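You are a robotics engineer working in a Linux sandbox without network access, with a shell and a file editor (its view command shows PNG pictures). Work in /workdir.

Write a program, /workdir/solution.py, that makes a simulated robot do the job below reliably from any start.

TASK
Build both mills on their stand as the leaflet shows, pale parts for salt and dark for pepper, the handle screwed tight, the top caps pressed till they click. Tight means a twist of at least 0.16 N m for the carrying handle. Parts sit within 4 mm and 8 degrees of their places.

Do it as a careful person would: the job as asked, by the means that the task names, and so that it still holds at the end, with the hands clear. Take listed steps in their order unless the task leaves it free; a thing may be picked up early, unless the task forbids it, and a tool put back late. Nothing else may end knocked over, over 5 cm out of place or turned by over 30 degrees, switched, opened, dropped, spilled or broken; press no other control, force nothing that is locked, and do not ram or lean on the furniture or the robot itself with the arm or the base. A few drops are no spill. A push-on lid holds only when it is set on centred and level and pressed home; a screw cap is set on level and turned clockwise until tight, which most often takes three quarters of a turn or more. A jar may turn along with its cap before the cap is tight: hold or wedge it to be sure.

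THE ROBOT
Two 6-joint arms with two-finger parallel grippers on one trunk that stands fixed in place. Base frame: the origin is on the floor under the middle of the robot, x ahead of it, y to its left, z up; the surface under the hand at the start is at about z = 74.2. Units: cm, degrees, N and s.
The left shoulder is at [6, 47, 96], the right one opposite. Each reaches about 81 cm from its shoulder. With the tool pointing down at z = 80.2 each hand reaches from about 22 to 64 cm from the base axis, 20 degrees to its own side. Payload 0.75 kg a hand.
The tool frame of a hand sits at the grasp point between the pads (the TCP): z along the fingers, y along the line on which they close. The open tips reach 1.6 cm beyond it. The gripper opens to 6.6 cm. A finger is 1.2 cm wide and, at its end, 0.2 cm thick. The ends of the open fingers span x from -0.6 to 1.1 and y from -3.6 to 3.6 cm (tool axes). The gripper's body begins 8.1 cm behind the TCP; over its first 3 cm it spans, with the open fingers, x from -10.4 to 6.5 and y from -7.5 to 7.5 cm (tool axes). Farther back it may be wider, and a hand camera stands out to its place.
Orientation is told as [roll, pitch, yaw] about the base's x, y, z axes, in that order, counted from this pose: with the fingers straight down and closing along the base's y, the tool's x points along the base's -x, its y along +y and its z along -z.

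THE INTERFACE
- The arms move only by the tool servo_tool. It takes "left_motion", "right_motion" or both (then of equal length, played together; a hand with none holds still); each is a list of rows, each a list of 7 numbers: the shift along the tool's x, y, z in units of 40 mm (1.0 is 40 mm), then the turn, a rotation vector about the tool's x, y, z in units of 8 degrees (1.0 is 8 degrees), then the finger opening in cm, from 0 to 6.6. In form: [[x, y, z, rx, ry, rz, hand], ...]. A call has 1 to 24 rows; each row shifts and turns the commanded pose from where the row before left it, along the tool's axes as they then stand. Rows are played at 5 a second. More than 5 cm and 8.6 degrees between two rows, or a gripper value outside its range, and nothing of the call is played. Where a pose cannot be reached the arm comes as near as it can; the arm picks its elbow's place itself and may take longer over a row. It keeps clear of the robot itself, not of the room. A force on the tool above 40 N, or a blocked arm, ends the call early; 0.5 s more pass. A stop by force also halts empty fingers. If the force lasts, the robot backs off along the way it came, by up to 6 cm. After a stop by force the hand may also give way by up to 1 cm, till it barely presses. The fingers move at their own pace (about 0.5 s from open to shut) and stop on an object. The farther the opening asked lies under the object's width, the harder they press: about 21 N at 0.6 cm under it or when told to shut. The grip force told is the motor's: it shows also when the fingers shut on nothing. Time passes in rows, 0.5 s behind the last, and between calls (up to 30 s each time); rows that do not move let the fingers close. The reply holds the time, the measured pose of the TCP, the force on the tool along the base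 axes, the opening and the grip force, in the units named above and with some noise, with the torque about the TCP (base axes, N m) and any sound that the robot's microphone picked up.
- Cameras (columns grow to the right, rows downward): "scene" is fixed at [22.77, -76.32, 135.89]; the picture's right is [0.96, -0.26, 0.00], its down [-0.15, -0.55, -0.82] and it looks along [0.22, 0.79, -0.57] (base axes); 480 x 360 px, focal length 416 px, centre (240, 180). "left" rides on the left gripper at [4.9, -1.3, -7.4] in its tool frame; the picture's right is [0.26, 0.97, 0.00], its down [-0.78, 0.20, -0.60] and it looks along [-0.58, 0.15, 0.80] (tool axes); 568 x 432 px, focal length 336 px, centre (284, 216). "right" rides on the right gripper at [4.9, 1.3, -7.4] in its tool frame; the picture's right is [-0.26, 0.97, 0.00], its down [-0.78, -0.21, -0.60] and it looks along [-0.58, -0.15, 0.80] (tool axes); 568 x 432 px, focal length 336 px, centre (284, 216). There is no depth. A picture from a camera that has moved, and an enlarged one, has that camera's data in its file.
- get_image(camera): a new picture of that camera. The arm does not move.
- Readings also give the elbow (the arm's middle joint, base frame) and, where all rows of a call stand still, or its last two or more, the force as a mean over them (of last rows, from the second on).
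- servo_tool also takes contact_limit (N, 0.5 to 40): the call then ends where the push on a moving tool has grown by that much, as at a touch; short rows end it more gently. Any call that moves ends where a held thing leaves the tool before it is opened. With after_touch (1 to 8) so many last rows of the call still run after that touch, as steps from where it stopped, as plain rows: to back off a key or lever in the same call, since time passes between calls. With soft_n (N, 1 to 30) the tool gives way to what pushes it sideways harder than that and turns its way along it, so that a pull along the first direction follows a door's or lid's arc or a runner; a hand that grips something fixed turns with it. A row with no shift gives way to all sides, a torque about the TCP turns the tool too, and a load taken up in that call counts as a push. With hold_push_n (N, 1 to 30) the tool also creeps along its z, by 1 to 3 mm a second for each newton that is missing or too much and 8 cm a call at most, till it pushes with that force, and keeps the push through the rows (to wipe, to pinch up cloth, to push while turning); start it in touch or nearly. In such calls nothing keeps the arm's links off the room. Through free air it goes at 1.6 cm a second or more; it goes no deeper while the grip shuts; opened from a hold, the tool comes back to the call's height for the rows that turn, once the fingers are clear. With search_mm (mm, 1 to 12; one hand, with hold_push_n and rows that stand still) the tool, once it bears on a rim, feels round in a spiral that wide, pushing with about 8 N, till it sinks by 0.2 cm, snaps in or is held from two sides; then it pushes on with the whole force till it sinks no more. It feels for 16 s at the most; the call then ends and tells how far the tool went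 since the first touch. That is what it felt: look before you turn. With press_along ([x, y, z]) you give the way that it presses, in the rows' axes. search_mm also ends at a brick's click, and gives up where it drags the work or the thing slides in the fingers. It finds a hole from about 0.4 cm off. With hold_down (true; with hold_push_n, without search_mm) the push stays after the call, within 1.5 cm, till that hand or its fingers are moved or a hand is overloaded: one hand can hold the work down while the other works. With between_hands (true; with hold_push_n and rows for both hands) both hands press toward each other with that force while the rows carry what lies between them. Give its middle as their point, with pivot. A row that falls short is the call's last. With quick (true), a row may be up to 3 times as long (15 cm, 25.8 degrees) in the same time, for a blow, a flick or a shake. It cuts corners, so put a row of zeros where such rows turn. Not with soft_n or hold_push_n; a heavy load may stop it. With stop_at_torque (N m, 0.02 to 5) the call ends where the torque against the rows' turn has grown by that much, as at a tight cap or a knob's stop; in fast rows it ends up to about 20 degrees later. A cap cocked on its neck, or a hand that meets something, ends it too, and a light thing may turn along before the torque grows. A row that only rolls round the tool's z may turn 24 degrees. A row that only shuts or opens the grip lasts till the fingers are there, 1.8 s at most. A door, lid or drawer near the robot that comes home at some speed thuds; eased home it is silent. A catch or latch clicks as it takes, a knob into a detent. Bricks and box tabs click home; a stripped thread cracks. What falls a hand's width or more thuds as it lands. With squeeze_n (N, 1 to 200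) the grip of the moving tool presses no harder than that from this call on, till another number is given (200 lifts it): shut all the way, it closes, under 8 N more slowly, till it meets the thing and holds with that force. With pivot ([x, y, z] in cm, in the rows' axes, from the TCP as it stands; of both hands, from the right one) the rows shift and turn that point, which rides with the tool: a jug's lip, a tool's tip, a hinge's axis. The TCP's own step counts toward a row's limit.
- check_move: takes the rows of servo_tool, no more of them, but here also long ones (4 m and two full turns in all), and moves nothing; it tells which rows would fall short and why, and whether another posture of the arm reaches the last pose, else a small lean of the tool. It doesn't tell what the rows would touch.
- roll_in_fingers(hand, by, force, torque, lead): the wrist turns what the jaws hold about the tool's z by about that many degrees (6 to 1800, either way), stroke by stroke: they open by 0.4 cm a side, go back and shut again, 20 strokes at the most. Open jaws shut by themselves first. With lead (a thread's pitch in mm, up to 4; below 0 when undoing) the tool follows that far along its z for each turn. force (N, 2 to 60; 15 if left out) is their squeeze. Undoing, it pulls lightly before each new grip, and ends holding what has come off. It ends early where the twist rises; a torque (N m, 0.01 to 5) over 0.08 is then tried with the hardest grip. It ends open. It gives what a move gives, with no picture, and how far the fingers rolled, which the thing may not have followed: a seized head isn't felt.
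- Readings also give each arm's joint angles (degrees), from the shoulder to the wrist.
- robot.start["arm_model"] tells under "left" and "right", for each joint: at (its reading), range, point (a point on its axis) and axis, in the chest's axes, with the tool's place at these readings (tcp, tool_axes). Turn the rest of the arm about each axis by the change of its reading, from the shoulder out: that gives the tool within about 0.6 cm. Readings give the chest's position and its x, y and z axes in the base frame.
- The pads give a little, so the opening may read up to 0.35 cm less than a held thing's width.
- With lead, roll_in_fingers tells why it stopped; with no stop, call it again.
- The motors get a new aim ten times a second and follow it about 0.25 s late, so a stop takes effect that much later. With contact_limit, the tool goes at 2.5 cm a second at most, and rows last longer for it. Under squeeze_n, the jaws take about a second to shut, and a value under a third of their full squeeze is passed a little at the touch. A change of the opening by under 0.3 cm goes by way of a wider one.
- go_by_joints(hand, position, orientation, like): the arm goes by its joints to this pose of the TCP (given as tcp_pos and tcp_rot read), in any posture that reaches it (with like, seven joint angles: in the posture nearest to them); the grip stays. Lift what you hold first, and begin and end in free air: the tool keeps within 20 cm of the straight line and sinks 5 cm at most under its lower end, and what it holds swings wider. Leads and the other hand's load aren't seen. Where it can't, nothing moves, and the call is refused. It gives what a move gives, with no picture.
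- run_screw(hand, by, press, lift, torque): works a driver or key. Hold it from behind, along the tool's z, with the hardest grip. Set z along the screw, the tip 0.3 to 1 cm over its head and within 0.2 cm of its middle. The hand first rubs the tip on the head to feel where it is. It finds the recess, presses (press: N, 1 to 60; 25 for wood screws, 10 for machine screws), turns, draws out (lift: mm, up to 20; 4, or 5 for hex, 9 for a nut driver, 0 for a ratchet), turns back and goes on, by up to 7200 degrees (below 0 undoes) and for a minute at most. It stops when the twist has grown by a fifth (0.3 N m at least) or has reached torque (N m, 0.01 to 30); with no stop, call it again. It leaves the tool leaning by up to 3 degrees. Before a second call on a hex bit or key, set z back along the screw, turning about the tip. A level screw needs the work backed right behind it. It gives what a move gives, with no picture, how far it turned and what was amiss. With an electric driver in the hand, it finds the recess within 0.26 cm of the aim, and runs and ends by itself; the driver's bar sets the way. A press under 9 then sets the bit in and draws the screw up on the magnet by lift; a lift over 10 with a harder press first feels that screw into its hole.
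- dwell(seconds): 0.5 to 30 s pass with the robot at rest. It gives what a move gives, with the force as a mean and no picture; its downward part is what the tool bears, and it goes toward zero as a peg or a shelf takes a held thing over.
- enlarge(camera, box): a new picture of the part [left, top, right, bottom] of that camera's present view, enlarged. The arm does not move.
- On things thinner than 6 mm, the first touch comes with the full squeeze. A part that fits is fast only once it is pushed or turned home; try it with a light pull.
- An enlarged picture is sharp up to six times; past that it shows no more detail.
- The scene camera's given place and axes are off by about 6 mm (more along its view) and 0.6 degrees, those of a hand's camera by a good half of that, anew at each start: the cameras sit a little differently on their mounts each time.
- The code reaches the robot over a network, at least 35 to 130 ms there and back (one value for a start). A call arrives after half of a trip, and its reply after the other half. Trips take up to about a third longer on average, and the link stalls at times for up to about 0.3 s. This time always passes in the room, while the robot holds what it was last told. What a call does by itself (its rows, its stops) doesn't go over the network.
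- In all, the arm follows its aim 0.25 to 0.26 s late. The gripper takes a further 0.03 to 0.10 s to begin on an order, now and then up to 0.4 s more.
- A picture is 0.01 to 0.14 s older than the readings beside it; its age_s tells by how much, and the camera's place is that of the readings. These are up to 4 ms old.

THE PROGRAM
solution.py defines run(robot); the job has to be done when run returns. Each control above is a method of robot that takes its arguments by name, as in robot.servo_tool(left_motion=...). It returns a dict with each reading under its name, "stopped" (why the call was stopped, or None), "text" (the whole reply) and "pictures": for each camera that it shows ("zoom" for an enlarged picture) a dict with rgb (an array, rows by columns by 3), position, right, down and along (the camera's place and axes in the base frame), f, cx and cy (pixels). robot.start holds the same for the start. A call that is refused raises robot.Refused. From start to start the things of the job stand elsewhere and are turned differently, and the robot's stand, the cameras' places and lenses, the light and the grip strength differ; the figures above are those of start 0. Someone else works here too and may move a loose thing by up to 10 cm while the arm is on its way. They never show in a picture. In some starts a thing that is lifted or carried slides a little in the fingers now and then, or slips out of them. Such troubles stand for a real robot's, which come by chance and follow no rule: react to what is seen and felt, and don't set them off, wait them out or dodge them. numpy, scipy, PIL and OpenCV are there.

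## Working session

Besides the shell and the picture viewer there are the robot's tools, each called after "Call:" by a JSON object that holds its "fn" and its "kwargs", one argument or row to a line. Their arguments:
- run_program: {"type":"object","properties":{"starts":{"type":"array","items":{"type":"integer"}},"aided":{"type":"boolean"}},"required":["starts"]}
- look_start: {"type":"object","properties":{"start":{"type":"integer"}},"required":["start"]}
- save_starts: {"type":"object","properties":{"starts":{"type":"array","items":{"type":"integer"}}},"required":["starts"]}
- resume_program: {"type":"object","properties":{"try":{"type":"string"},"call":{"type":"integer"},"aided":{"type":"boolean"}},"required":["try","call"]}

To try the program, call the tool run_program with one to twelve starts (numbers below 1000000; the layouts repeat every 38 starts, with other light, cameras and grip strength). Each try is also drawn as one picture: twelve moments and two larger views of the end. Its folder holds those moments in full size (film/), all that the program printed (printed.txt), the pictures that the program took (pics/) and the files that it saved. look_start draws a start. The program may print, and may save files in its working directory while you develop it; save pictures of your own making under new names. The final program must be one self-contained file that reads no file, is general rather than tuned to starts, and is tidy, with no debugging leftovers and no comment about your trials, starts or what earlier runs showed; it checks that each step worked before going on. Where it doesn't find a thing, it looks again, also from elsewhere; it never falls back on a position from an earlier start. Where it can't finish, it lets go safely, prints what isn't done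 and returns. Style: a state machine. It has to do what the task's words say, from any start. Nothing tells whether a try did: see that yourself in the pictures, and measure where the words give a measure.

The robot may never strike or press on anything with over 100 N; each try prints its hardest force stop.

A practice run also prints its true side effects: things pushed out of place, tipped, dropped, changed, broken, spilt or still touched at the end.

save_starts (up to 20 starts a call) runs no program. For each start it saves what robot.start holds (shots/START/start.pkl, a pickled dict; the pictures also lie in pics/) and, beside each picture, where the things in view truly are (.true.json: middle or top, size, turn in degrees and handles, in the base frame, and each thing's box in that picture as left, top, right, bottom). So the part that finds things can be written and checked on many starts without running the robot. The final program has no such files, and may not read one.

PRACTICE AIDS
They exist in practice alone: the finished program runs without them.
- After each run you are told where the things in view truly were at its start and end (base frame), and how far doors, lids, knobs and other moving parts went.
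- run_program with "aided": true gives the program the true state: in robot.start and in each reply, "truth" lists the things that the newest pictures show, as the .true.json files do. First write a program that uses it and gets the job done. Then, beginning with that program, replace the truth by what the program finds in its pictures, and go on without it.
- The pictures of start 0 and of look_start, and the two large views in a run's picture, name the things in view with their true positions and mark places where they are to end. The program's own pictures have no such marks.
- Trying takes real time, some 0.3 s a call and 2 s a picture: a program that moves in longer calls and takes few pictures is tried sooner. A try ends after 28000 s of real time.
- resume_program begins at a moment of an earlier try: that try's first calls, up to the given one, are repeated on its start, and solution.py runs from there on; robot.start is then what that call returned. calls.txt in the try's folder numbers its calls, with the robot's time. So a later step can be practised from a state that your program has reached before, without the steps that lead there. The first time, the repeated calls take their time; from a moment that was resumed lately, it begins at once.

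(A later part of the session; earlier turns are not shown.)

```bash
cd /workdir && cat src/d_kin.py src/f_plan.py && cat exp/debug.py dbg.py t34.py t42.py
```

```text
# --------------------------------------------------------------------------------------
# The arm's kinematics
# --------------------------------------------------------------------------------------

DOWNWARD = np.diag([-1.0, 1.0, -1.0])


def turn_y(angle):
    c, s = np.cos(angle), np.sin(angle)
    return np.array([[c, 0, s], [0, 1, 0], [-s, 0, c]])


def leaning(heading, lean):
    """Tool axes with the jaws level and the fingers pointing `lean` degrees up from down, towards `heading`."""
    return turn_z(heading) @ turn_y(-np.radians(lean)) @ DOWNWARD


class Kinematics:
    """Waist, shoulder, elbow and a ball wrist; angles in radians, signed alike for both arms."""

    def __init__(self, model, chest):
        points, self.sign = np.array(model["point"]), np.sign(model["axis"][0][2])
        self.shoulder = points[1] + chest
        self.upper, self.fore = norm(points[3] - points[1]), norm(points[5] - points[3])
        self.hand = norm(model["tcp"] - points[5])
        self.crank = np.arccos((points[3] - points[1])[2] / self.upper) - np.radians(model["at"][1])
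        self.low, self.high = np.sort([self.angles(r) for r in np.array(model["range"]).T], axis=0)

    def angles(self, reading):
        return np.radians(np.delete(reading, 2)) * [self.sign, 1, 1, self.sign, 1, self.sign]

    def chain(self, q):
        """The tool's pose, and a point and the axis of each joint."""
        waist = turn(UP * q[0])
        elbow = self.shoulder + self.upper * waist @ turn_y(q[1] + self.crank)[:, 2]
        fore = waist @ turn_y(q[1] + q[2]) @ turn(UP * q[3])
        wrist = elbow + self.fore * fore[:, 2]
        R = fore @ turn_y(q[4]) @ turn(UP * q[5])
        points = np.array([self.shoulder, self.shoulder, elbow, wrist, wrist, wrist])
        axes = np.array([UP, waist[:, 1], waist[:, 1], fore[:, 2], fore[:, 1], R[:, 2]])
        return Pose(wrist + self.hand * R[:, 2], R), points, axes

    def pose(self, q):
        return self.chain(q)[0]

    def jacobian(self, q):
        tool, points, axes = self.chain(q)
        return np.c_[np.cross(axes, tool.p - points), axes].T

    def slack(self, pose):
        """How much farther the wrist could reach, in cm."""
        return self.upper + self.fore - norm(pose.p - self.hand * pose.axis - self.shoulder)

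    def solve(self, pose):
        """The joint angles for a pose, with the wrist bent the usual way; None if out of reach."""
        to_wrist = pose.p - self.hand * pose.axis - self.shoulder
        far = norm(to_wrist)
        if not 12 < far < self.upper + self.fore:
            return None
        bend = np.arccos((far ** 2 - self.upper ** 2 - self.fore ** 2) / (2 * self.upper * self.fore))
        rise = np.arccos(to_wrist[2] / far) - np.arcsin(self.fore * np.sin(bend) / far)
        q = np.array([np.arctan2(to_wrist[1], to_wrist[0]), rise - self.crank, bend + self.crank, 0, 0, 0])
        W = (turn(UP * q[0]) @ turn_y(q[1] + q[2])).T @ pose.R
        q[3:] = np.arctan2(W[1, 2], W[0, 2]), np.arccos(np.clip(W[2, 2], -1, 1)), np.arctan2(W[2, 1], -W[2, 0])
        return q


# --------------------------------------------------------------------------------------
# Planning grips and ways
# --------------------------------------------------------------------------------------

FINGERTIP, FINGERNAIL, PAD = np.array([[1.0, 0.0, 1.6], [-0.15, 0.0, 1.6], [0.3, 0.0, -0.6]])
TALLEST = 17.3
DECK_FRONT, DECK_TOP = 19.0, 84.0


class Surroundings:
    """Strange things may stand round the kit: only the room over a slope that rises from its rim counts as free."""

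    OUTWARD = np.array([turn_z(degrees)[:2, 0] for degrees in range(-90, 91, 15)])
    RIMS = (4.5, 8.0, 12.0)

    def __init__(self, places=()):
        self.places, self.rim = np.reshape(places, (-1, 2)), self.RIMS[0]

    def distance(self, points):
        height = points[:, 2] - TABLE
        if not len(self.places):
            return height - TALLEST
        beyond = (points[:, :2] @ self.OUTWARD.T - (self.places @ self.OUTWARD.T).max(0)).max(1) - self.rim
        return np.max([0.6 * height - 0.8 * beyond, height - 13, self.places[:, 0].min() - 3 - points[:, 0]], axis=0)


def gaps(spheres, things):
    """How far each sphere stays from the things, the table and the robot's own deck."""
    flat = spheres.reshape(-1, 4)
    distance = np.minimum(flat[:, 2] - TABLE, norm(np.maximum(flat[:, ::2] - [DECK_FRONT, DECK_TOP], 0), axis=1))
    near = distance - flat[:, 3] < TALLEST + 7
    distance[near] = np.min([distance[near]] + [thing.distance(flat[near, :3]) for thing in things], axis=0)
    return (distance - flat[:, 3]).reshape(spheres.shape[:-1])


def bearing(vector):
    return np.degrees(np.arctan2(vector[1], vector[0]))


def lifted(pose, height):
    return pose.moved(UP * height)


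def backed(pose, distance):
    return pose.moved(-distance * pose.axis)


def hold(lean, contact, height, depth):
    """The tool in a part's frame: its point `contact` is `height` above the part's base and `depth` beyond its axis."""
    R = leaning(0, lean)
    return Pose(np.array([depth, 0, height]) - R @ contact, R)


def awkwardness(postures, arm):
    """What speaks against working finely in these postures."""
    read = np.degrees(np.array(postures) - arm.joints.local.angles)
    return (np.maximum(20 - read[:, 4].min(), 0) / 8) ** 2 + (np.maximum(45 - read[:, 2].min(), 0) / 12) ** 2 \
        + (np.maximum(read[:, 1].max() - 60, 0) / 7) ** 2 + (np.abs(read[:, 3]).max() / 130) ** 2


def rate(arm, poses, things, touched, width):
    """The cost of taking the tool through poses, where the fingers may come close to `touched`; inf if it cannot."""
    postures = []
    for pose in poses:
        postures.append(arm.posture_for(pose))
        if postures[-1] is None:
            return np.inf
    spheres = np.array([arm.spheres(q, width) for q in postures])
    body = gaps(spheres[:, FINGERS:], things).min()
    if body < 0.35:
        return np.inf
    fingers = gaps(spheres[:, :FINGERS], [thing for thing in things if thing not in touched]).min()
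    if fingers < 0.1:
        return np.inf
    return awkwardness(postures, arm) + 1.5 * max(2.2 - body, 0) ** 2 + 2 * max(0.8 - fingers, 0) ** 2


def best_turn(arm, base, poses_at, things, touched, width):
    """The cheapest way to stand round a thing's axis: its cost, and the thing's frame turned that way."""
    ahead = bearing(base.R.T @ (0.3 * unit(base.p - arm.kinematics.shoulder) - UP))
    best = (np.inf, base)
    for change in sorted(range(-100, 101, 10), key=abs):
        frame, cost = base @ Pose(R=turn_z(ahead + change)), (change / 70) ** 2
        if cost < best[0]:
            best = min(best, (cost + rate(arm, poses_at(frame), things, touched, width), frame), key=lambda pair: pair[0])
    return best


def sweep(arm, point, grip, things, width):
    """The widest range of headings through which the tool can turn a thing that stands at a point."""
    headings = bearing(point - arm.kinematics.shoulder) + np.arange(-55, 56, 5)
    free = np.array([h for h in headings if rate(arm, [Pose(point + UP * z, turn_z(h)) @ grip for z in (0, 4)], things, [], width) < 2.5])
    widest = max(np.split(free, np.flatnonzero(np.diff(free) > 6) + 1), key=len)
    return (widest[0], widest[-1]) if len(widest) else (0.0, 0.0)


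def postures_for(arm, poses):
    postures = [arm.posture_for(pose, 1.0) for pose in poses]
    if any(q is None for q in postures):
        raise Trouble(f"a move is out of the {arm.side} arm's reach")
    return postures


def line(arm, goal, pace=0.8):
    """Postures along the straight way to a pose."""
    start = arm.tool.pose
    count = int(max(norm(goal.p - start.p), np.degrees(norm(goal.minus(start)[3:])) / 3) / pace) + 1
    return postures_for(arm, [start.towards(goal, (k + 1) / count) for k in range(count)])


def raised(arm, q, height):
    """The posture with the tool lifted to a height, drawn in and leaned as far as that takes; None if there is none."""
    pose = arm.kinematics.pose(q)
    inward = unit((arm.kinematics.shoulder - pose.p) * [1, 1, 0])
    for pull, dip in sorted(product(range(0, 16, 2), (0, 10, 20, 30)), key=lambda pair: pair[0] + 0.3 * pair[1]):
        step = np.r_[UP * (height - pose.p[2]) + pull * inward, np.radians(dip) * np.cross(inward, UP)]
        higher = arm.posture_for(pose.moved(step), 5.0) if step[2] > 0.5 else None
        if higher is not None:
            return higher
    return None


def route(arm, goal, things, other, pace=2.6):
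    """Postures to the goal on the lowest way up, across and down that keeps clear; None if there is none."""
    up, down, best = [arm.posture], [goal], (-0.9, None)
    width = max(arm.width, arm.opening)
    for height in np.arange(min(arm.kinematics.pose(q).p[2] for q in up + down), TABLE + 48, 3.0):
        for ladder in (up, down):
            ladder += [q for q in [raised(arm, ladder[0], height)] if q is not None]
        legs = [leg for leg in (up, [up[-1], down[-1]], down[::-1]) if len(leg) > 1]
        fine = up[:1] + [q for leg in legs for q in eased(arm, leg, 1.5)]
        spheres = np.array([np.vstack([arm.spheres(q, width), arm.load(q)]) for q in fine])
        clear = np.minimum(gaps(spheres, things).min(1), [arm_gap(s, other) - 2 for s in spheres])
        gone = np.r_[0, np.cumsum(norm(np.diff(spheres[:, 0, :3], axis=0), axis=1))]
        wanted = np.minimum(np.minimum(clear[0] + 0.15 * gone, clear[-1] + 0.15 * (gone[-1] - gone)) - 0.3, 2.0)
        spare = (clear - wanted).min()
        if spare > best[0] and clear.min() > min(clear[0], clear[-1], 0.9) - 0.3:
            best = (spare, [q for leg in legs for q in eased(arm, leg, pace) + leg[-1:]][:-1])
        if spare >= 0:
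            break
    return best[1]


def viewing(arm, focus, heading, slope, distance):
    """The tool's pose that has the hand's camera look down at a point, clear of the fingers."""
    R = leaning(heading - 9 * arm.sign * np.cos(np.radians(slope)), 64 - slope)
    sight = turn_z(heading) @ [np.cos(np.radians(slope)), 0, -np.sin(np.radians(slope))]
    return Pose(focus - distance * sight - R @ arm.camera.local.p, R)
import glob, pickle, builtins, os, time, traceback, sys
np.set_printoptions(precision=2,suppress=True,linewidth=200)
_out=open('out.txt','w')
def log(*a): builtins.print(*a,file=_out,flush=True)
def print(*a): log('PRINT',*a)
class Spy:
    def __init__(s,robot): s.__dict__.update(robot=robot,start=robot.start,Refused=robot.Refused,n=0,last=None,truth=robot.start.get('truth'),known={})
    def __getattr__(s,name):
        def call(**k):
            r=getattr(s.robot,name)(**k); s.n+=1; s.last=r
            if r.get('truth'): s.truth=r['truth']
            if r.get('stopped') or r.get('heard'): log('   !!',s.n,name,r.get('stopped'),r.get('heard'))
            return r
        return call
def overlay(pic,things):
    im=pic.rgb.copy(); im[pic.blind>0,2]=np.minimum(im[pic.blind>0,2].astype(int)+35,255)
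    for t in things:
        for u in Outline(pic,t,things,7.0).uv: cv2.circle(im,tuple(int(v) for v in np.round(u*8)),7,(255,0,0),-1,cv2.LINE_AA,3)
    return im if pic.camera.parent is None else im[::-1,::-1]
def truth_of(job,thing):
    c=[t for t in job.rig.robot.truth or [] if t['name'].split()[-1]==thing.kind]
    if not c: return ''
    t=min(c,key=lambda t:norm(t['centre']-thing.middle)); return 'true %s tilt %s err %s'%(t['centre'],t['tilt'],thing.middle-t['centre'])
os.makedirs('ov',exist_ok=True); os.makedirs('ck',exist_ok=True)
FITS=[0]; _fit=Belief.fit
def fit(self,*a,**k): FITS[0]+=1; return _fit(self,*a,**k)
Belief.fit=fit
_observe=Job.observe
def observe(self,pictures,subjects):
    part=self.part; n=self.rig.robot.n; b=part.pose; f0=FITS[0]; things=self.kit.things
    if DUMP: checkpoint(self,'obs',([(p.f,p.centre,p.camera,cv2.imencode('.png',p.blind)[1]) for p in pictures],subjects))
    r=_observe(self,pictures,subjects)
    for i,p in enumerate(pictures): cv2.imwrite('ov/%04d_%d.jpg'%(n,i),overlay(p,things)[:,:,::-1])
    log('   see',n,'x%d'%(FITS[0]-f0),'%.2f'%r,''.join(self.rig.cameras[p.camera][0] for p in pictures),*['%s:%s'%(t.kind,'/'.join('%.2f(%d)'%(o.support(),len(o)) for o in (Outline(p,t,things) for p in pictures))) for t in subjects],'moved',part.pose.p-b.p,'tilt %.1f'%part.tilt,truth_of(self,part))
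    return r
Job.observe=observe
_settle=Rig.settle
def settle(self,arm,goal,point=np.zeros(3),**k):
    n=self.robot.n; e0=arm.tool.pose.out(point)-goal.out(point); r=_settle(self,arm,goal,point,**k)
    log('   settle',n,'+%d'%(self.robot.n-n),e0,'->',arm.tool.pose.out(point)-goal.out(point),np.degrees(arm.tool.pose.minus(goal)[3:]),r); return r
Rig.settle=settle
_play=Rig.play
def play(self,arm,postures,*a,**k):
    try: return _play(self,arm,postures,*a,**k)
    except Trouble: log('   TEXT',self.reply['text'].replace('\n',' | ')[:1500]); raise
    finally: log('      play',self.robot.n,arm.side[0],len(postures),'err',arm.joints.pose.p-arm.kinematics.pose(postures[-1]).p,np.degrees(arm.posture-postures[-1]),'F',self.reply[arm.side+'_ft_force'],'M',self.reply[arm.side+'_ft_torque'],'w',arm.width,self.reply[arm.side+'_grasp_force'])
Rig.play=play
_parts=Survey.find_parts
def find_parts(self,*a):
    n=self.rig.robot.n
    with open('ck/%04d_surveypics.pkl'%n,'wb') as f: Pick(f).dump((self.rig,self.kit,a[:3],[(cv2.imencode('.png',p.rgb)[1],p.f,p.centre,p.camera,{k:v for k,v in p.readings.items() if k!='pictures'},cv2.imencode('.png',p.blind)[1]) for p in self.pictures]))
    _parts(self,*a); things=self.kit.things
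    for i,p in enumerate(self.pictures): cv2.imwrite('ov/%04d_s%02d.jpg'%(n,i),overlay(p,things)[:,:,::-1])
    log('   FOUND',n,*['%s(%.1f,%.1f,%.1f%s) %.2f/%.1f'%(t.kind,*t.pose.p[:2],t.pose.p[2]-TABLE,' tilt %.0f'%t.tilt if t.tilt>4 else '',support(self.pictures,[t],things),t.shade) for t in things])
Survey.find_parts=find_parts
_bears=Job.bears_out
def bears_out(self,thing):
    n=self.rig.robot.n; r=_bears(self,thing); log('   BEARS',n,thing.kind,thing.pose.p,'tilt %.0f'%thing.tilt,np.array(self.shares),r); return r
Job.bears_out=bears_out
DUMP=True
class Pick(pickle.Pickler):
    def persistent_id(s,o):
        if isinstance(o,Spy): return 'robot'
        if isinstance(o,dict) and 'rgb' in o and 'along' in o: return 'lens %s %r %r %r'%(np.shape(o['rgb']),float(o['f']),float(o['cx']),float(o['cy']))
    def reducer_override(s,o):
        if isinstance(o,type) and globals().get(o.__name__) is o and o.__module__!='builtins' and not o.__module__.startswith(('scipy','collections','itertools')): return eval,('__import__("builtins").NS["%s"]'%o.__name__,)
        if isinstance(o,Shape): return eval,('__import__("builtins").NS["SHAPES"]["%s"]'%[k for k,v in SHAPES.items() if v is o][0],)
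        return NotImplemented
builtins.NS=globals()
def checkpoint(job,name,extra=None):
    with open('ck/%04d_%s.pkl'%(job.rig.robot.n,name),'wb') as f: Pick(f).dump((job,name,job.rig.robot.n,extra))
def unpickle(path,spy=None):
    def persistent(i):
        if i=='robot': return spy
        shape,rest=i[5:].split(') '); f,cx,cy=map(float,rest.split()); return dict(rgb=np.zeros(eval(shape+')'),np.uint8),f=f,cx=cx,cy=cy,along=0)
    u=pickle.Unpickler(open(path,'rb')); u.persistent_load=persistent; return u.load()
def restore(path,spy):
    job,name,n,extra=unpickle(path,spy); spy.n=n; return job,getattr(job,name)
def drive(job,state,stop=lambda job,state:False):
    t0=time.time()
    try:
        while state and not stop(job,state):
            log(job.rig.robot.n,state.__name__,job.kit.todo[0][:] if job.kit.todo else '','t=%.0f real=%.0f cpu=%.0f'%(job.rig.reply['t'],time.time()-t0,time.process_time()))
            checkpoint(job,state.__name__); name=state.__name__; state=job.advance(state)
            if name=='choose' and state.__name__=='approach': log('   plan',job.arm.side,job.part.kind,job.part.pose.p,'lean %.0f heading %.0f'%(np.degrees(np.arccos(-job.grip.axis[2])),bearing(job.facing[:,0])),'' if job.goal.step else 'ASIDE %s'%job.goal.point,[(t.kind,s[:]) for t,s in job.errands.items()])
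    except Exception: log(traceback.format_exc()); builtins.print(traceback.format_exc()[-300:])
    log('END',job.rig.robot.n,len(job.kit.todo),time.strftime('%H:%M:%S'))
def run(robot):
    log('START',time.strftime('%H:%M:%S'))
    job=Job(Spy(robot)); drive(job,job.survey)
import sys,pickle,builtins,os,glob
from dev import *
import S
builtins.NS=vars(S)
def load(path):
    def persistent(i):
        if i=='robot': return None
        shape,rest=i[5:].split(') '); f,cx,cy=map(float,rest.split()); return dict(rgb=np.zeros(eval(shape+')'),np.uint8),f=f,cx=cx,cy=cy,along=0)
    u=pickle.Unpickler(open(glob.glob(path)[0],'rb')); u.persistent_load=persistent
    return u.load()
from dbg import *
import resource,time
def survey_of(path):
    rig,kit,args,enc=load(path); pics=[]
    for rgb,f,c,cam,readings,blind in enc:
        p=Picture(dict(rgb=cv2.imdecode(rgb,1),f=f,cx=c[0]+.5,cy=c[1]+.5),cam,readings); p.blind=cv2.imdecode(blind,0); pics.append(p)
    return Survey(rig,kit,pics),args
if __name__=='__main__':
    print(resource.getrusage(0).ru_maxrss/1e3)
    s,args=survey_of(sys.argv[1]); t=time.time()
    s.find_parts(*args); print(time.time()-t,resource.getrusage(0).ru_maxrss/1e3)
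    things=s.kit.things
    print(*['%s(%.1f,%.1f,%.1f%s) %.2f/%.1f'%(t.kind,*t.pose.p[:2],t.pose.p[2]-TABLE,' tilt %.0f'%t.tilt if t.tilt>4 else '',support(s.pictures,[t],things),t.shade) for t in things])
from dbg import *
import time,re
def obs_of(run,n):
    job,name,n,(meta,subjects)=load('runs/%s/ck/%04d_obs.pkl'%(run,n))
    files=sorted(glob.glob('runs/%s/pics/*.png'%run),key=lambda f:int(f.split('/')[-1].split('_')[0]))[3:]
    calls=[int(l.split()[0]) for l in open('runs/%s/calls.txt'%run) if l.split()[-1] in('get_image','enlarge')]
    k=calls.index(n); pics=[]
    for f,(foc,c,cam,blind) in zip(files[k-len(meta)+1:k+1],meta):
        p=Picture(dict(rgb=np.array(Image.open(f).convert('RGB')),f=foc,cx=c[0]+.5,cy=c[1]+.5),cam); p.blind=cv2.imdecode(blind,0); pics.append(p)
    return job,pics,subjects
if __name__=='__main__':
  ims=[]
  for n in (72,76,81,87,92):
    job,pics,subjects=obs_of('026_start6',n); t=time.time(); b=job.part.pose
    r=job.observe(pics,subjects)
    print(n,'%.2f'%r,'tilt %.1f'%job.part.tilt,job.part.middle,job.part.pose.p-b.p,'%.1fs'%(time.time()-t),[round(Outline(p,job.part,job.kit.things).support(),2) for p in pics])
    if n in(72,87): ims+=[draw(p,job.kit.things,flip=p.camera.parent is not None) for p in pics]
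  tile(ims,'m1.png',3)
```

```bash
cd /workdir && grep -n "PRINT\|!!\|END\|BEARS" runs/029_start8/out.txt | head -80; grep -n "PRINT\|!!\|END\|BEARS" runs/029_start18/out.txt | head -60
```

```text
31:   BEARS 40 spindle [60.98 -4.02 74.75] tilt 0 [0.65 0.63 0.64 0.66 0.7  0.63 0.62] True
40:   BEARS 55 barrel [58.58 12.19 74.15] tilt 0 [0.49 0.56 0.46 0.38 0.34 0.4  0.49] False
640:PRINT Trouble in 'choose': no barrel is found
671:   BEARS 699 barrel [58.72 12.12 74.15] tilt 0 [0.46 0.61 0.45 0.35 0.33 0.38 0.5 ] False
678:   BEARS 714 barrel [51.08 24.09 74.15] tilt 0 [0.26 0.18 0.2  0.22 0.23] False
681:PRINT Trouble in 'choose': no barrel is found
710:   BEARS 764 barrel [58.74 12.12 74.15] tilt 0 [0.46 0.6  0.45 0.35 0.33 0.37 0.51] False
715:   BEARS 779 barrel [ 35.78 -40.07  74.15] tilt 0 [0.01 0.14 0.11 0.14] False
718:PRINT Trouble in 'choose': no barrel is found
747:   BEARS 826 barrel [58.74 12.12 74.15] tilt 0 [0.45 0.61 0.47 0.34 0.33 0.37 0.5 ] False
750:PRINT Trouble in 'choose': no barrel is found
779:   BEARS 880 barrel [58.67 12.12 74.15] tilt 0 [0.44 0.61 0.46 0.36 0.34 0.36 0.49] False
786:   BEARS 895 barrel [51.17 24.04 74.15] tilt 0 [0.25 0.19 0.24 0.2  0.22] False
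789:PRINT Trouble in 'choose': no barrel is found
817:   BEARS 943 barrel [58.67 12.12 74.15] tilt 0 [0.45 0.59 0.44 0.37 0.34 0.37 0.49] False
822:   BEARS 958 barrel [ 35.88 -39.7   74.15] tilt 0 [0.01 0.13 0.12 0.13] False
825:PRINT Trouble in 'choose': no barrel is found
854:   BEARS 1005 barrel [58.74 12.12 74.15] tilt 0 [0.46 0.6  0.48 0.35 0.33 0.38 0.48] True
1096:   !! 1237 servo_tool None snap
1130:   !! 1267 servo_tool stopped in row 2 (right hand): the held thing left the tool; the commanded pose is now the measured one snap
1133:PRINT Trouble in 'press': stopped in row 2 (right hand): the held thing left the tool; the commanded pose is now the measured one
1179:PRINT Trouble in 'inspect': the cap is not home
1226:PRINT Trouble in 'inspect': the cap is not home
1269:PRINT Trouble in 'inspect': the cap is not home
1312:PRINT Trouble in 'inspect': the cap is not home
1354:PRINT Trouble in 'inspect': the cap is not home
1400:PRINT Trouble in 'inspect': the cap is not home
1405:PRINT Not done: pepper cap
1406:END 1621 1 04:26:18
31:   BEARS 40 spindle [60.68  0.35 74.75] tilt 0 [0.64 0.68 0.61 0.69 0.68 0.6  0.71] True
38:   BEARS 55 spring [66.52 15.94 74.15] tilt 0 [0.69 0.68 0.67 0.65 0.5 ] True
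52:   !! 75 servo_tool stopped in row 7 (right hand): the held thing left the tool; the commanded pose is now the measured one None
55:PRINT Trouble in 'carry': stopped in row 7 (right hand): the held thing left the tool; the commanded pose is now the measured one
84:   BEARS 118 spring [66.66 15.94 74.11] tilt 0 [0.66 0.68 0.69 0.66 0.54] True
93:   BEARS 129 handle [36.39 10.18 75.55] tilt 90 [0.76 0.52 0.58 0.59 0.7  0.48 0.42] True
931:PRINT Trouble in 'inspect': the cap is not home
961:   BEARS 993 cap [ 35.27 -32.95  74.15] tilt 0 [0.42 0.36 0.33 0.31 0.4  0.31] False
970:   BEARS 1006 cap [50.47  1.8  89.37] tilt 1 [0.39 0.39 0.48 0.36 0.43 0.41 0.45] False
979:   BEARS 1021 cap [50.21  2.11 89.06] tilt 0 [0.39 0.34 0.42 0.38 0.39 0.39 0.51] False
988:   BEARS 1036 cap [25.58  3.55 74.15] tilt 0 [0.   0.18 0.12 0.12 0.12 0.2  0.15] False
995:   BEARS 1051 cap [ 35.13 -34.82  74.15] tilt 0 [0.54 0.44 0.24 0.18 0.17] False
1004:   BEARS 1062 cap [50.21  2.11 90.11] tilt 0 [0.4  0.39 0.49 0.35 0.4  0.4  0.44] False
1013:   BEARS 1077 cap [50.21  2.25 91.31] tilt 0 [0.26 0.27 0.26 0.1  0.14 0.1  0.14] False
1064:   !! 1137 servo_tool None thud
1072:PRINT Trouble in 'release': the left arm falls short of its aim
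1103:   BEARS 1186 cap [ 35.34 -33.09  74.15] tilt 0 [0.55 0.32 0.36 0.4  0.31 0.3 ] False
1108:   BEARS 1199 cap [ 69.45 -43.85  74.15] tilt 0 [0.34 0.25 0.25 0.33] False
1115:   BEARS 1207 cap [ 35.48 -34.34  74.15] tilt 0 [0.57 0.44 0.24 0.18 0.16] False
1123:   BEARS 1218 cap [70.97 -5.91 74.15] tilt 0 [0.33 0.32 0.3  0.32 0.3  0.32] False
1132:   BEARS 1231 cap [49.61  2.49 88.93] tilt 0 [0.55 0.47 0.32 0.42 0.41 0.31 0.41] False
1137:   BEARS 1246 cap [ 58.42 -40.07  74.15] tilt 0 [0.33 0.15 0.09 0.02] False
1146:   BEARS 1254 cap [49.96  2.07 91.18] tilt 0 [0.34 0.29 0.15 0.1  0.08 0.1  0.14] False
1155:   BEARS 1269 cap [50.02  1.68 88.77] tilt 1 [0.54 0.49 0.38 0.26 0.36 0.37 0.36] False
1164:   BEARS 1284 cap [50.1   2.28 89.98] tilt 0 [0.25 0.25 0.19 0.14 0.1  0.19 0.36] False
1167:PRINT Trouble in 'choose': no cap is found
1195:   BEARS 1338 cap [ 35.27 -33.09  74.15] tilt 0 [0.55 0.35 0.33 0.31 0.3  0.29] False
1202:   BEARS 1351 cap [69.54 19.91 74.15] tilt 0 [0.29 0.19 0.33 0.35 0.41] False
1211:   BEARS 1362 cap [56.34 -4.32 74.15] tilt 0 [0.6  0.39 0.   0.35 0.49 0.35 0.41] False
1220:   BEARS 1377 cap [ 22.28 -15.42  74.15] tilt 0 [0.2  0.05 0.15 0.13 0.08 0.13 0.08] False
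1229:   BEARS 1392 cap [40.38 23.07 74.15] tilt 0 [0.33 0.19 0.31 0.32 0.3  0.25 0.34] False
1232:PRINT Trouble in 'choose': no cap is found
1260:   BEARS 1446 cap [ 35.34 -33.02  74.15] tilt 0 [0.42 0.34 0.32 0.39 0.41 0.32] False
1269:   BEARS 1459 cap [37.58 24.71 74.15] tilt 0 [0.28 0.29 0.22 0.2  0.34 0.32 0.25] False
1274:   BEARS 1474 cap [ 58.15 -39.33  74.15] tilt 0 [0.25 0.26 0.12 0.06] False
1279:   BEARS 1482 cap [ 72.31 -20.66  74.15] tilt 0 [0.45 0.25 0.52 0.2 ] False
1282:PRINT Trouble in 'choose': no cap is found
1309:   BEARS 1527 cap [ 35.34 -33.09  74.15] tilt 0 [0.43 0.46 0.33 0.41 0.32 0.28] False
1316:   BEARS 1540 cap [36.08 35.67 74.15] tilt 0 [0.   0.21 0.21 0.19 0.3 ] False
1323:   BEARS 1551 cap [ 35.72 -34.98  74.15] tilt 0 [0.55 0.43 0.25 0.24 0.23] False
1326:PRINT Trouble in 'choose': no cap is found
1354:   BEARS 1601 cap [ 35.27 -33.05  74.15] tilt 0 [0.39 0.35 0.33 0.32 0.32 0.29] False
1363:   BEARS 1614 cap [40.35 23.05 74.15] tilt 0 [0.33 0.18 0.28 0.28 0.31 0.26 0.37] False
1371:   BEARS 1629 cap [71.34 -6.19 74.15] tilt 0 [0.28 0.29 0.28 0.37 0.32 0.22] False
1374:PRINT Trouble in 'choose': no cap is found
1378:PRINT Not done: salt cap, pepper cap
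1379:END 1643 2 04:21:05
```

```bash
cd /workdir && sed -n 1060,1230p runs/029_start8/out.txt | cut -c1-330 | grep -v "^      play .* \(1[0-9]\|2[0-9]\) err" | head -150
```

```text
      play 1207 r 4 err [-0.02  0.11  0.16] [ 0.12 -0.23  0.19 -0.06 -0.39  0.24] F [3.4, 1.8, 4.8] M [-0.16, 0.24, -0.01] w 5.21 32.8
   see 1209 x1 0.77 rl head:0.73(120)/0.81(104) moved [-0.    0.01 -0.01] tilt 0.3 true [51.3, -16.6, 90.4] tilt 1 err [ 0.02 -0.16  0.18]
1209 lower ('head', 'pepper') t=1885 real=3062 cpu=300
      play 1210 r 6 err [-0.25 -0.   -0.22] [ 0.07 -0.14  0.67  0.33 -0.41 -0.44] F [-6.0, -2.7, 1.6] M [0.05, -0.23, 0.0] w 5.21 32.8
      play 1211 r 3 err [-0.03 -0.03  0.48] [-0.05 -0.51 -0.12  0.13  0.55 -0.26] F [-5.0, -2.7, 7.9] M [-0.28, 0.26, 0.0] w 5.21 32.7
1211 release ('head', 'pepper') t=1889 real=3077 cpu=300
      play 1214 r 5 err [-0.07  0.14 -0.05] [ 0.12  0.16 -0.23  0.17  0.29 -0.13] F [12.1, 8.1, -2.8] M [0.2, -0.17, -0.06] w 6.57 0.1
1214 inspect ('head', 'pepper') t=1893 real=3084 cpu=300
   see 1216 x1 0.76 rl head:0.76(114)/0.76(98) moved [-0.07 -0.03 -0.07] tilt 0.7 true [51.2, -16.8, 87.2] tilt 0 err [ 0.09 -0.17  0.22]
1216 choose ('cap', 'salt') t=1893 real=3087 cpu=301
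   plan right cap [ 40.4  -17.06  74.2 ] lean 30 heading 71  []
1216 approach ('cap', 'salt') t=1893 real=3088 cpu=302
   see 1219 x1 0.82 r cap:0.82(57) moved [0.06 0.02 0.  ] tilt 0.1 
      play 1220 r 6 err [-0.17  0.09 -0.21] [ 0.26  0.25  0.09  0.34 -0.2  -0.02] F [-7.6, -5.8, 5.7] M [0.03, 0.23, 0.16] w 3.89 0.1
   see 1221 x1 0.80 r cap:0.80(76) moved [-0.02  0.01 -0.02] tilt 0.1 
1221 grasp ('cap', 'salt') t=1904 real=3100 cpu=302
      play 1223 r 3 err [0.07 0.1  0.15] [ 0.08 -0.16 -0.06  0.13 -0.08 -0.53] F [-6.2, -5.1, 5.9] M [0.0, 0.18, 0.2] w 3.89 0.0
      play 1224 r 2 err [0.1  0.07 0.01] [ 0.03  0.09 -0.17  0.16 -0.11 -0.13] F [0.6, 0.5, 4.1] M [0.0, 0.1, 0.09] w 3.89 0.0
   settle 1223 +1 [0.08 0.09 0.16] -> [0.11 0.07 0.02] [ 0.05 -0.21 -0.12] True
      play 1226 r 5 err [ 0.07 -0.04 -0.13] [-0.    0.2  -0.07 -0.1  -0.22  0.36] F [5.7, 2.8, -7.9] M [-0.02, -0.21, -0.18] w 1.61 32.9
1226 carry ('cap', 'salt') t=1911 real=3109 cpu=303
1227 align ('cap', 'salt') t=1916 real=3117 cpu=303
      play 1228 r 3 err [-0.09 -0.13 -0.15] [-0.02 -0.48  1.18  0.07 -0.8  -0.26] F [3.7, 4.0, 4.1] M [-0.2, 0.1, 0.09] w 1.61 33.3
   see 1231 x1 0.84 rl cap:0.81(63)/0.90(26) spindle:0.85(16)/0.83(19) moved [ 0.02 -0.07  0.05] tilt 0.3 
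      play 1233 r 2 err [-0.03 -0.02 -0.4 ] [-0.03  0.49 -0.28  0.06  0.35 -0.17] F [4.2, 4.0, 4.2] M [-0.21, 0.13, 0.02] w 1.61 32.9
      play 1234 r 2 err [ 0.06 -0.09 -0.26] [-0.09  0.22  0.02 -0.04  0.01 -0.05] F [10.4, 10.5, -1.8] M [-0.24, 0.15, 0.04] w 1.61 32.7
      play 1235 r 2 err [ 0.05 -0.01 -0.01] [-0.07  0.15 -0.26  0.09  0.2  -0.37] F [-4.9, -3.9, -6.3] M [0.05, -0.23, -0.07] w 1.61 33.1
   settle 1232 +3 [-0.2  -0.14  0.72] -> [ 0.06 -0.01 -0.02] [-0.17  0.11  0.62] True
1235 thread ('cap', 'salt') t=1926 real=3134 cpu=303
      play 1236 r 4 err [0.07 0.16 0.33] [ 0.04  0.18 -0.92 -0.02  0.59 -0.04] F [3.7, 2.3, 4.1] M [-0.14, 0.25, 0.08] w 1.61 33.6
1236 lower ('cap', 'salt') t=1928 real=3138 cpu=303
1236 press ('cap', 'salt') t=1928 real=3138 cpu=303
   !! 1237 servo_tool None snap
      play 1237 r 2 err [0.17 0.33 0.58] [ 0.06 -0.33 -0.07  0.47 -0.92  0.15] F [5.3, 5.0, 10.1] M [0.05, 0.1, 0.03] w 1.61 33.0
1238 release ('cap', 'salt') t=1930 real=3152 cpu=303
      play 1241 r 5 err [ 0.12  0.07 -0.49] [ 0.03  0.65 -0.3  -0.17 -0.15 -0.09] F [14.7, 14.8, 0.0] M [0.08, -0.17, -0.1] w 3.89 0.2
1241 inspect ('cap', 'salt') t=1934 real=3162 cpu=303
   see 1243 x1 0.67 rl cap:0.61(71)/0.74(68) moved [-0.14 -0.12  0.02] tilt 0.8 
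1243 choose ('cap', 'pepper') t=1934 real=3165 cpu=304
   plan right cap [ 30.64 -22.85  74.13] lean 10 heading 44  []
1243 approach ('cap', 'pepper') t=1934 real=3165 cpu=305
   see 1247 x1 0.71 r cap:0.71(58) moved [0.04 0.   0.  ] tilt 0.1 
      play 1248 r 6 err [-0.18 -0.31 -0.18] [-0.29  0.09  0.3   0.55  0.26 -0.53] F [-7.3, -6.7, 3.2] M [-0.2, 0.15, 0.02] w 3.89 0.2
   see 1249 x1 0.73 r cap:0.73(79) moved [-0.03 -0.03  0.  ] tilt 0.2 
1249 grasp ('cap', 'pepper') t=1946 real=3178 cpu=306
      play 1251 r 3 err [ 0.07 -0.15 -0.05] [-0.33  0.03  0.13  0.38 -0.16 -0.53] F [-6.5, -6.5, 3.6] M [-0.19, 0.21, 0.02] w 3.89 0.0
      play 1252 r 2 err [0.08 0.1  0.01] [ 0.02  0.06 -0.14  0.01 -0.1   0.09] F [-0.6, -1.7, -2.4] M [-0.14, 0.23, -0.1] w 3.89 0.0
   settle 1251 +1 [ 0.07 -0.14 -0.05] -> [0.08 0.1  0.01] [ 0.21 -0.09  0.02] True
      play 1254 r 5 err [-0.06  0.02 -0.02] [ 0.19  0.    0.04 -0.36 -0.01  0.35] F [-1.4, -1.9, -7.6] M [0.15, -0.21, 0.02] w 1.47 33.3
1254 carry ('cap', 'pepper') t=1953 real=3184 cpu=306
1255 align ('cap', 'pepper') t=1957 real=3189 cpu=306
      play 1256 r 3 err [ 0.19 -0.02  0.29] [-0.22 -0.19 -0.17  0.28 -0.2  -0.15] F [4.1, 2.2, 5.6] M [-0.08, 0.28, -0.02] w 1.47 32.8
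   see 1260 x13 0.53 rls cap:0.84(76)/0.90(52)/0.00(0) spindle:0.57(17)/0.92(14)/0.25(28) moved [ 0.03 -0.04  0.08] tilt 0.6 
      play 1262 r 2 err [ 0.2  -0.1   0.09] [-0.18  0.1  -0.35 -0.06  0.08  0.13] F [4.2, 1.7, 5.1] M [-0.07, 0.25, -0.01] w 1.47 33.1
      play 1263 r 2 err [-0.09 -0.01 -0.29] [ 0.04  0.03  0.48  0.   -0.36  0.08] F [6.2, 4.0, 2.3] M [-0.03, 0.15, -0.03] w 1.47 33.6
      play 1264 r 2 err [-0.03  0.01 -0.23] [ 0.09  0.15  0.16 -0.18 -0.16  0.03] F [11.1, 8.3, -1.9] M [-0.25, 0.16, -0.03] w 1.47 33.0
      play 1265 r 2 err [-0.06 -0.04 -0.19] [ 0.02  0.14  0.09 -0.05  0.08 -0.09] F [1.9, 1.9, -6.5] M [0.1, -0.25, -0.02] w 1.47 33.0
   settle 1261 +4 [ 0.09 -0.05  1.03] -> [-0.07 -0.05 -0.2 ] [-0.32  0.34  0.09] True
1265 thread ('cap', 'pepper') t=1978 real=3226 cpu=315
      play 1266 r 4 err [0.14 0.1  0.35] [ 0.    0.07 -0.78  0.02  0.5   0.24] F [4.1, 3.8, 6.6] M [-0.24, 0.19, 0.01] w 1.47 33.2
1266 lower ('cap', 'pepper') t=1979 real=3231 cpu=315
1266 press ('cap', 'pepper') t=1979 real=3231 cpu=315
   !! 1267 servo_tool stopped in row 2 (right hand): the held thing left the tool; the commanded pose is now the measured one snap
   TEXT t: 1980.6 | left_tcp_pos: [44.01, -6.25, 94.88] | left_tcp_rot: [-2.7, -48.3, -59.6] | left_ft_force: [-4.5, 5.1, -2.2] | left_ft_torque: [-0.13, -0.21, 0.03] | left_width: 6.6 | left_grasp_force: 0.0 | left_joint angles: [52.0, 35.0, 0.0, 72.4, 19.2, 26.1, -22.6] | left_elbow: [19.39, 29.78, 117.1] | right_tcp_pos: [52.
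      play 1267 r 2 err [0.28 0.13 0.19] [-0.02 -0.14 -0.01 -0.09 -0.84  0.25] F [-2.9, -3.1, 0.7] M [0.16, -0.07, -0.02] w 0.02 25.9
PRINT Trouble in 'press': stopped in row 2 (right hand): the held thing left the tool; the commanded pose is now the measured one
1267 recover ('cap', 'pepper') t=1981 real=3238 cpu=315
      play 1271 r 5 err [-0.08  0.03 -0.21] [ 0.03  0.3  -0.18  0.11  0.35 -0.19] F [-1.4, -0.6, -7.8] M [0.07, -0.22, -0.02] w 3.9 0.1
1271 survey ('cap', 'pepper') t=1986 real=3251 cpu=315
      play 1278 l 7 err [-0.09  0.33 -0.57] [ 0.34  0.23  0.8  -0.15 -0.27  0.04] F [-5.5, 6.5, -1.4] M [0.24, 0.12, -0.03] w 6.6 0.0
      play 1280 l 7 err [ 0.13 -0.19  0.08] [ 0.11  0.2  -0.31 -0.54 -0.08 -0.04] F [1.6, -1.6, -7.3] M [-0.02, -0.32, 0.02] w 6.6 0.1
      play 1282 l 9 err [-0.21 -0.21  0.17] [-0.28 -0.38  0.27 -0.08  0.06 -0.36] F [-13.4, 2.3, -4.7] M [-0.1, -0.31, 0.05] w 6.6 0.0
      play 1284 l 8 err [ 0.15 -0.05  0.06] [-0.07  0.56 -1.03  0.29  0.74  0.36] F [-10.2, 7.0, -3.1] M [-0.12, -0.04, -0.03] w 6.6 0.0
      play 1290 l 7 err [-0.15 -0.22  0.26] [-0.29 -0.01 -0.48 -0.06  0.32 -0.06] F [-8.9, 11.0, -3.5] M [-0.19, -0.28, -0.04] w 6.6 0.1
      play 1295 r 6 err [-0.14 -0.1  -0.48] [ 0.17  0.26  0.63 -0.22 -0.42  0.5 ] F [-7.0, -7.2, -3.6] M [-0.24, 0.11, -0.01] w 6.6 0.1
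      play 1297 r 8 err [ 0.03 -0.11 -0.01] [-0.82 -0.26  0.3   0.82 -0.38 -1.44] F [-1.3, 0.7, -8.2] M [0.09, -0.24, -0.04] w 6.6 0.0
      play 1299 r 9 err [ 0.18 -0.1  -0.02] [-0.17  0.65 -0.94  0.01  0.71 -0.3 ] F [-15.8, -2.1, -5.1] M [-0.05, -0.2, -0.04] w 6.6 0.0
      play 1301 r 8 err [ 0.28  0.01 -0.1 ] [ 0.05  0.41 -0.45 -0.47 -0.15  0.25] F [-3.0, -2.7, -0.6] M [-0.07, 0.23, 0.0] w 6.6 0.1
      play 1307 r 7 err [-0.2  -0.26 -0.29] [-0.06 -0.25  0.93 -0.   -0.16 -0.21] F [-10.7, -11.5, -5.0] M [0.14, -0.23, 0.08] w 6.6 0.1
      play 1311 r 9 err [-0.26  0.1   0.17] [ 0.69 -0.84  0.31 -0.12 -0.25  0.5 ] F [7.1, 3.2, 4.6] M [0.18, -0.15, 0.05] w 6.6 0.1
   FOUND 1311 stand(50.2,-9.7,0.1) 0.51/0.0 rack(60.4,-10.0,0.1) 0.74/0.0 handle(50.9,-9.7,2.6) 0.58/4.4 foot(51.1,-2.3,1.7) 0.58/4.8 foot(51.0,-17.0,1.6) 0.51/5.0 spindle(51.1,-2.3,2.3) 0.40/5.2 spindle(51.2,-17.0,2.2) 0.44/4.0 spring(51.1,-2.4,4.3) 0.44/4.9 spring(51.2,-17.0,4.5) 0.54/4.9 ring(51.1,-2.4,2.2) 0.62/5.1 ring(51.1
1311 choose ('cap', 'pepper') t=2043 real=3346 cpu=345
   plan right cap [ 50.92 -17.29  89.07] lean 35 heading 33  []
1311 approach ('cap', 'pepper') t=2043 real=3346 cpu=346
   see 1313 x1 0.63 r cap:0.63(56) moved [-0.    0.18  0.  ] tilt 0.4 true [51.1, -2.2, 89.8] tilt 1 err [ -0.18 -14.9    0.13]
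      play 1314 r 5 err [ 0.07 -0.11 -0.02] [-0.13  0.02  0.   -0.05  0.    0.25] F [-10.2, -7.2, 1.3] M [-0.09, 0.27, -0.05] w 3.92 0.0
   see 1315 x1 0.64 r cap:0.64(74) moved [ 0.07  0.06 -0.  ] tilt 0.3 true [51.1, -2.2, 89.8] tilt 1 err [ -0.12 -14.85   0.12]
1315 grasp ('cap', 'pepper') t=2078 real=3375 cpu=347
      play 1317 r 4 err [ 0.06 -0.11  0.12] [-0.1  -0.12 -0.06 -0.22  0.18 -0.  ] F [-10.7, -7.2, 0.2] M [-0.17, 0.24, 0.01] w 3.92 0.1
      play 1318 r 2 err [0.07 0.06 0.03] [ 0.01  0.08 -0.12  0.04 -0.12  0.13] F [-3.4, -3.2, 2.6] M [-0.19, 0.21, 0.08] w 3.92 0.0
   settle 1317 +1 [ 0.07 -0.15  0.12] -> [0.06 0.06 0.03] [ 0.2  -0.09 -0.07] True
1319 lower ('cap', 'pepper') t=2084 real=3385 cpu=347
1319 press ('cap', 'pepper') t=2084 real=3385 cpu=347
      play 1320 r 2 err [0.22 0.13 0.52] [ 0.01 -0.31 -0.21 -0.18 -0.4  -0.01] F [0.9, 1.1, 6.6] M [-0.21, 0.25, 0.01] w 1.55 33.1
      play 1321 r 3 err [0.39 0.22 0.89] [-0.16 -0.5  -0.45  0.92 -0.55 -1.2 ] F [0.5, 1.4, 10.9] M [-0.32, 0.14, 0.02] w 1.55 33.0
      play 1322 r 4 err [0.56 0.24 1.3 ] [-0.   -0.79 -0.6  -0.67 -0.73  0.68] F [3.3, 1.6, 17.6] M [-0.11, 0.31, -0.05] w 1.56 32.7
      play 1323 r 5 err [0.47 0.32 1.6 ] [ 0.01 -1.14 -0.67  0.07 -0.35 -0.47] F [2.7, -1.1, 20.3] M [0.01, 0.03, -0.07] w 1.56 33.0
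1324 release ('cap', 'pepper') t=2090 real=3419 cpu=347
      play 1327 r 5 err [ 0.2   0.19 -0.01] [-0.06  0.27 -0.08  0.76 -0.84 -1.06] F [12.1, 7.9, -3.3] M [0.17, -0.15, 0.0] w 3.86 0.1
1327 inspect ('cap', 'pepper') t=2094 real=3428 cpu=347
   see 1329 x1 0.57 rl cap:0.57(54)/0.00(0) moved [-0.11 -0.14 -0.16] tilt 2.9 true [51.1, -2.2, 89.8] tilt 1 err [  0.25 -14.58  -0.21]
PRINT Trouble in 'inspect': the cap is not home
1329 recover ('cap', 'pepper') t=2094 real=3431 cpu=348
1330 survey ('cap', 'pepper') t=2096 real=3433 cpu=348
      play 1336 l 6 err [-0.21  0.08 -0.36] [-0.2   0.28  0.35  0.05  0.06 -0.52] F [-5.4, 6.0, -2.3] M [0.2, 0.23, 0.04] w 6.6 0.0
      play 1338 l 8 err [ 0.23 -0.35  0.02] [-0.32  0.4  -0.36 -0.45 -0.31 -0.06] F [1.1, -1.1, -5.6] M [0.03, -0.33, 0.04] w 6.6 0.0
      play 1340 l 9 err [-0.03  0.07  0.14] [ 0.22 -0.01 -0.25 -0.32  0.4   0.2 ] F [-13.3, 0.5, -4.4] M [-0.01, -0.28, 0.0] w 6.6 0.1
      play 1342 l 8 err [ 0.21  0.31 -0.21] [ 0.34  0.35 -0.14  0.29  0.12  0.69] F [11.1, -4.2, 1.0] M [0.05, 0.33, -0.01] w 6.6 0.1
      play 1348 l 7 err [ 0.05 -0.11  0.09] [ 0.07  0.14 -0.42 -0.33  0.12 -0.07] F [-11.4, 11.4, -4.5] M [-0.14, -0.23, -0.04] w 6.6 0.0
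      play 1353 r 8 err [-0.46 -0.17 -0.52] [ 0.7   0.15  0.71 -0.57  0.16  0.82] F [-5.3, -8.7, -2.2] M [-0.2, 0.13, -0.03] w 6.58 0.1
      play 1355 r 8 err [ 0.3   0.17 -0.34] [-0.47  0.6   0.11  0.84 -0.96 -0.86] F [9.0, 5.3, 1.3] M [0.03, -0.2, -0.02] w 6.58 0.1
      play 1357 r 9 err [-0.35 -0.11 -0.16] [-0.14 -0.17  0.58  0.27  0.4  -0.1 ] F [-15.9, -3.3, -5.9] M [-0.02, -0.27, -0.02] w 6.58 0.1
      play 1359 r 8 err [0.08 0.05 0.1 ] [ 0.2   0.31 -0.71 -0.52  0.51  0.13] F [-14.7, -10.4, -6.3] M [0.04, 0.02, 0.01] w 6.58 0.0
      play 1365 r 7 err [-0.14  0.1   0.26] [ 0.17 -0.14 -0.25  0.04  0.25 -0.06] F [-17.3, -18.5, -8.6] M [0.17, -0.19, 0.02] w 6.58 0.1
   FOUND 1369 stand(50.1,-9.7,0.2) 0.54/0.0 rack(60.4,-10.0,0.1) 0.74/0.0 handle(50.9,-9.7,2.6) 0.60/4.4 foot(51.1,-2.3,1.7) 0.57/4.8 foot(50.9,-17.1,1.7) 0.51/5.0 spindle(51.1,-2.4,2.3) 0.42/5.2 spindle(51.2,-17.1,2.3) 0.39/4.0 spring(51.1,-2.5,4.4) 0.44/4.9 spring(51.2,-17.1,4.6) 0.55/4.9 ring(51.1,-2.4,2.3) 0.63/5.1 ring(51.0
1369 choose ('cap', 'pepper') t=2150 real=3527 cpu=380
   plan right cap [ 50.82 -17.22  89.15] lean 35 heading 34  []
1369 approach ('cap', 'pepper') t=2150 real=3527 cpu=380
   see 1371 x1 0.66 r cap:0.66(55) moved [-0.01  0.07 -0.  ] tilt 1.0 true [51.1, -2.2, 89.8] tilt 1 err [ -0.31 -14.95   0.2 ]
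      play 1372 r 6 err [0.07 0.09 0.14] [ 0.03  0.07 -0.43  0.    0.38  0.32] F [-11.6, -6.0, -0.1] M [-0.2, 0.19, 0.02] w 3.87 0.0
   see 1373 x1 0.65 r cap:0.65(74) moved [ 0.06  0.01 -0.01] tilt 1.2 true [51.1, -2.2, 89.8] tilt 1 err [ -0.25 -14.93   0.19]
1373 grasp ('cap', 'pepper') t=2185 real=3551 cpu=382
      play 1375 r 4 err [ 0.13 -0.02  0.05] [-0.02 -0.03  0.14 -0.47 -0.58  0.54] F [-10.9, -8.1, 0.6] M [-0.15, 0.26, -0.02] w 3.87 0.0
      play 1376 r 2 err [0.08 0.21 0.19] [-0.06  0.08 -0.45  1.22  0.18 -1.36] F [-11.0, -6.8, -1.3] M [0.09, -0.23, 0.02] w 3.87 0.0
      play 1377 r 2 err [0.08 0.06 0.13] [ 0.06  0.01 -0.24 -0.35  0.09  0.06] F [-3.1, -1.1, 0.6] M [0.13, -0.18, -0.03] w 3.87 0.0
      play 1378 r 2 err [0.09 0.09 0.12] [-0.03  0.01 -0.13  0.34 -0.19 -0.33] F [-0.8, -1.1, 1.7] M [0.03, -0.19, 0.07] w 3.87 0.1
      play 1379 r 2 err [ 0.07 -0.07  0.04] [-0.01  0.01 -0.14 -0.58  0.19  0.92] F [4.1, 3.4, 1.7] M [-0.04, 0.2, 0.0] w 3.87 0.0
   settle 1375 +4 [ 0.15 -0.03  0.05] -> [ 0.08 -0.07  0.04] [-0.05  0.17 -0.26] True
1380 lower ('cap', 'pepper') t=2193 real=3561 cpu=382
1380 press ('cap', 'pepper') t=2193 real=3561 cpu=382
      play 1381 r 2 err [ 0.18 -0.    0.5 ] [-0.03 -0.44 -0.05 -0.45 -0.29  0.41] F [-1.2, -2.1, 8.9] M [-0.18, 0.27, -0.06] w 1.56 32.9
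      play 1382 r 3 err [0.34 0.22 0.89] [ 0.06 -0.61 -0.24 -0.44 -0.76  0.09] F [2.9, 1.7, 12.9] M [-0.32, 0.2, 0.02] w 1.56 33.0
      play 1383 r 4 err [0.35 0.19 1.26] [-0.08 -0.97 -0.46  0.27 -0.2  -0.22] F [-1.5, -1.2, 18.1] M [-0.1, -0.04, 0.0] w 1.56 33.1
      play 1384 r 5 err [0.48 0.34 1.64] [-0.08 -1.28 -0.35  0.69 -0.98 -1.13] F [-2.1, -2.1, 19.0] M [-0.05, -0.11, 0.01] w 1.56 33.5
1385 release ('cap', 'pepper') t=2200 real=3592 cpu=382
      play 1388 r 5 err [ 0.39  0.17 -0.02] [ 0.06  0.63 -0.75 -0.83 -0.2   0.72] F [11.8, 7.9, -2.6] M [0.14, -0.21, 0.03] w 3.9 0.0
1388 inspect ('cap', 'pepper') t=2204 real=3600 cpu=382
   see 1390 x1 0.62 rl cap:0.62(54)/0.00(0) moved [-0.14 -0.19 -0.22] tilt 3.6 true [51.1, -2.2, 89.8] tilt 1 err [  0.21 -14.7   -0.17]
PRINT Trouble in 'inspect': the cap is not home
1390 recover ('cap', 'pepper') t=2204 real=3603 cpu=383
1391 survey ('cap', 'pepper') t=2206 real=3604 cpu=383
      play 1397 l 8 err [-0.26  0.25 -0.49] [-0.34 -0.08  1.01  0.52 -0.46 -0.5 ] F [-4.1, 7.4, -0.8] M [0.2, 0.25, 0.02] w 6.6 0.0
```

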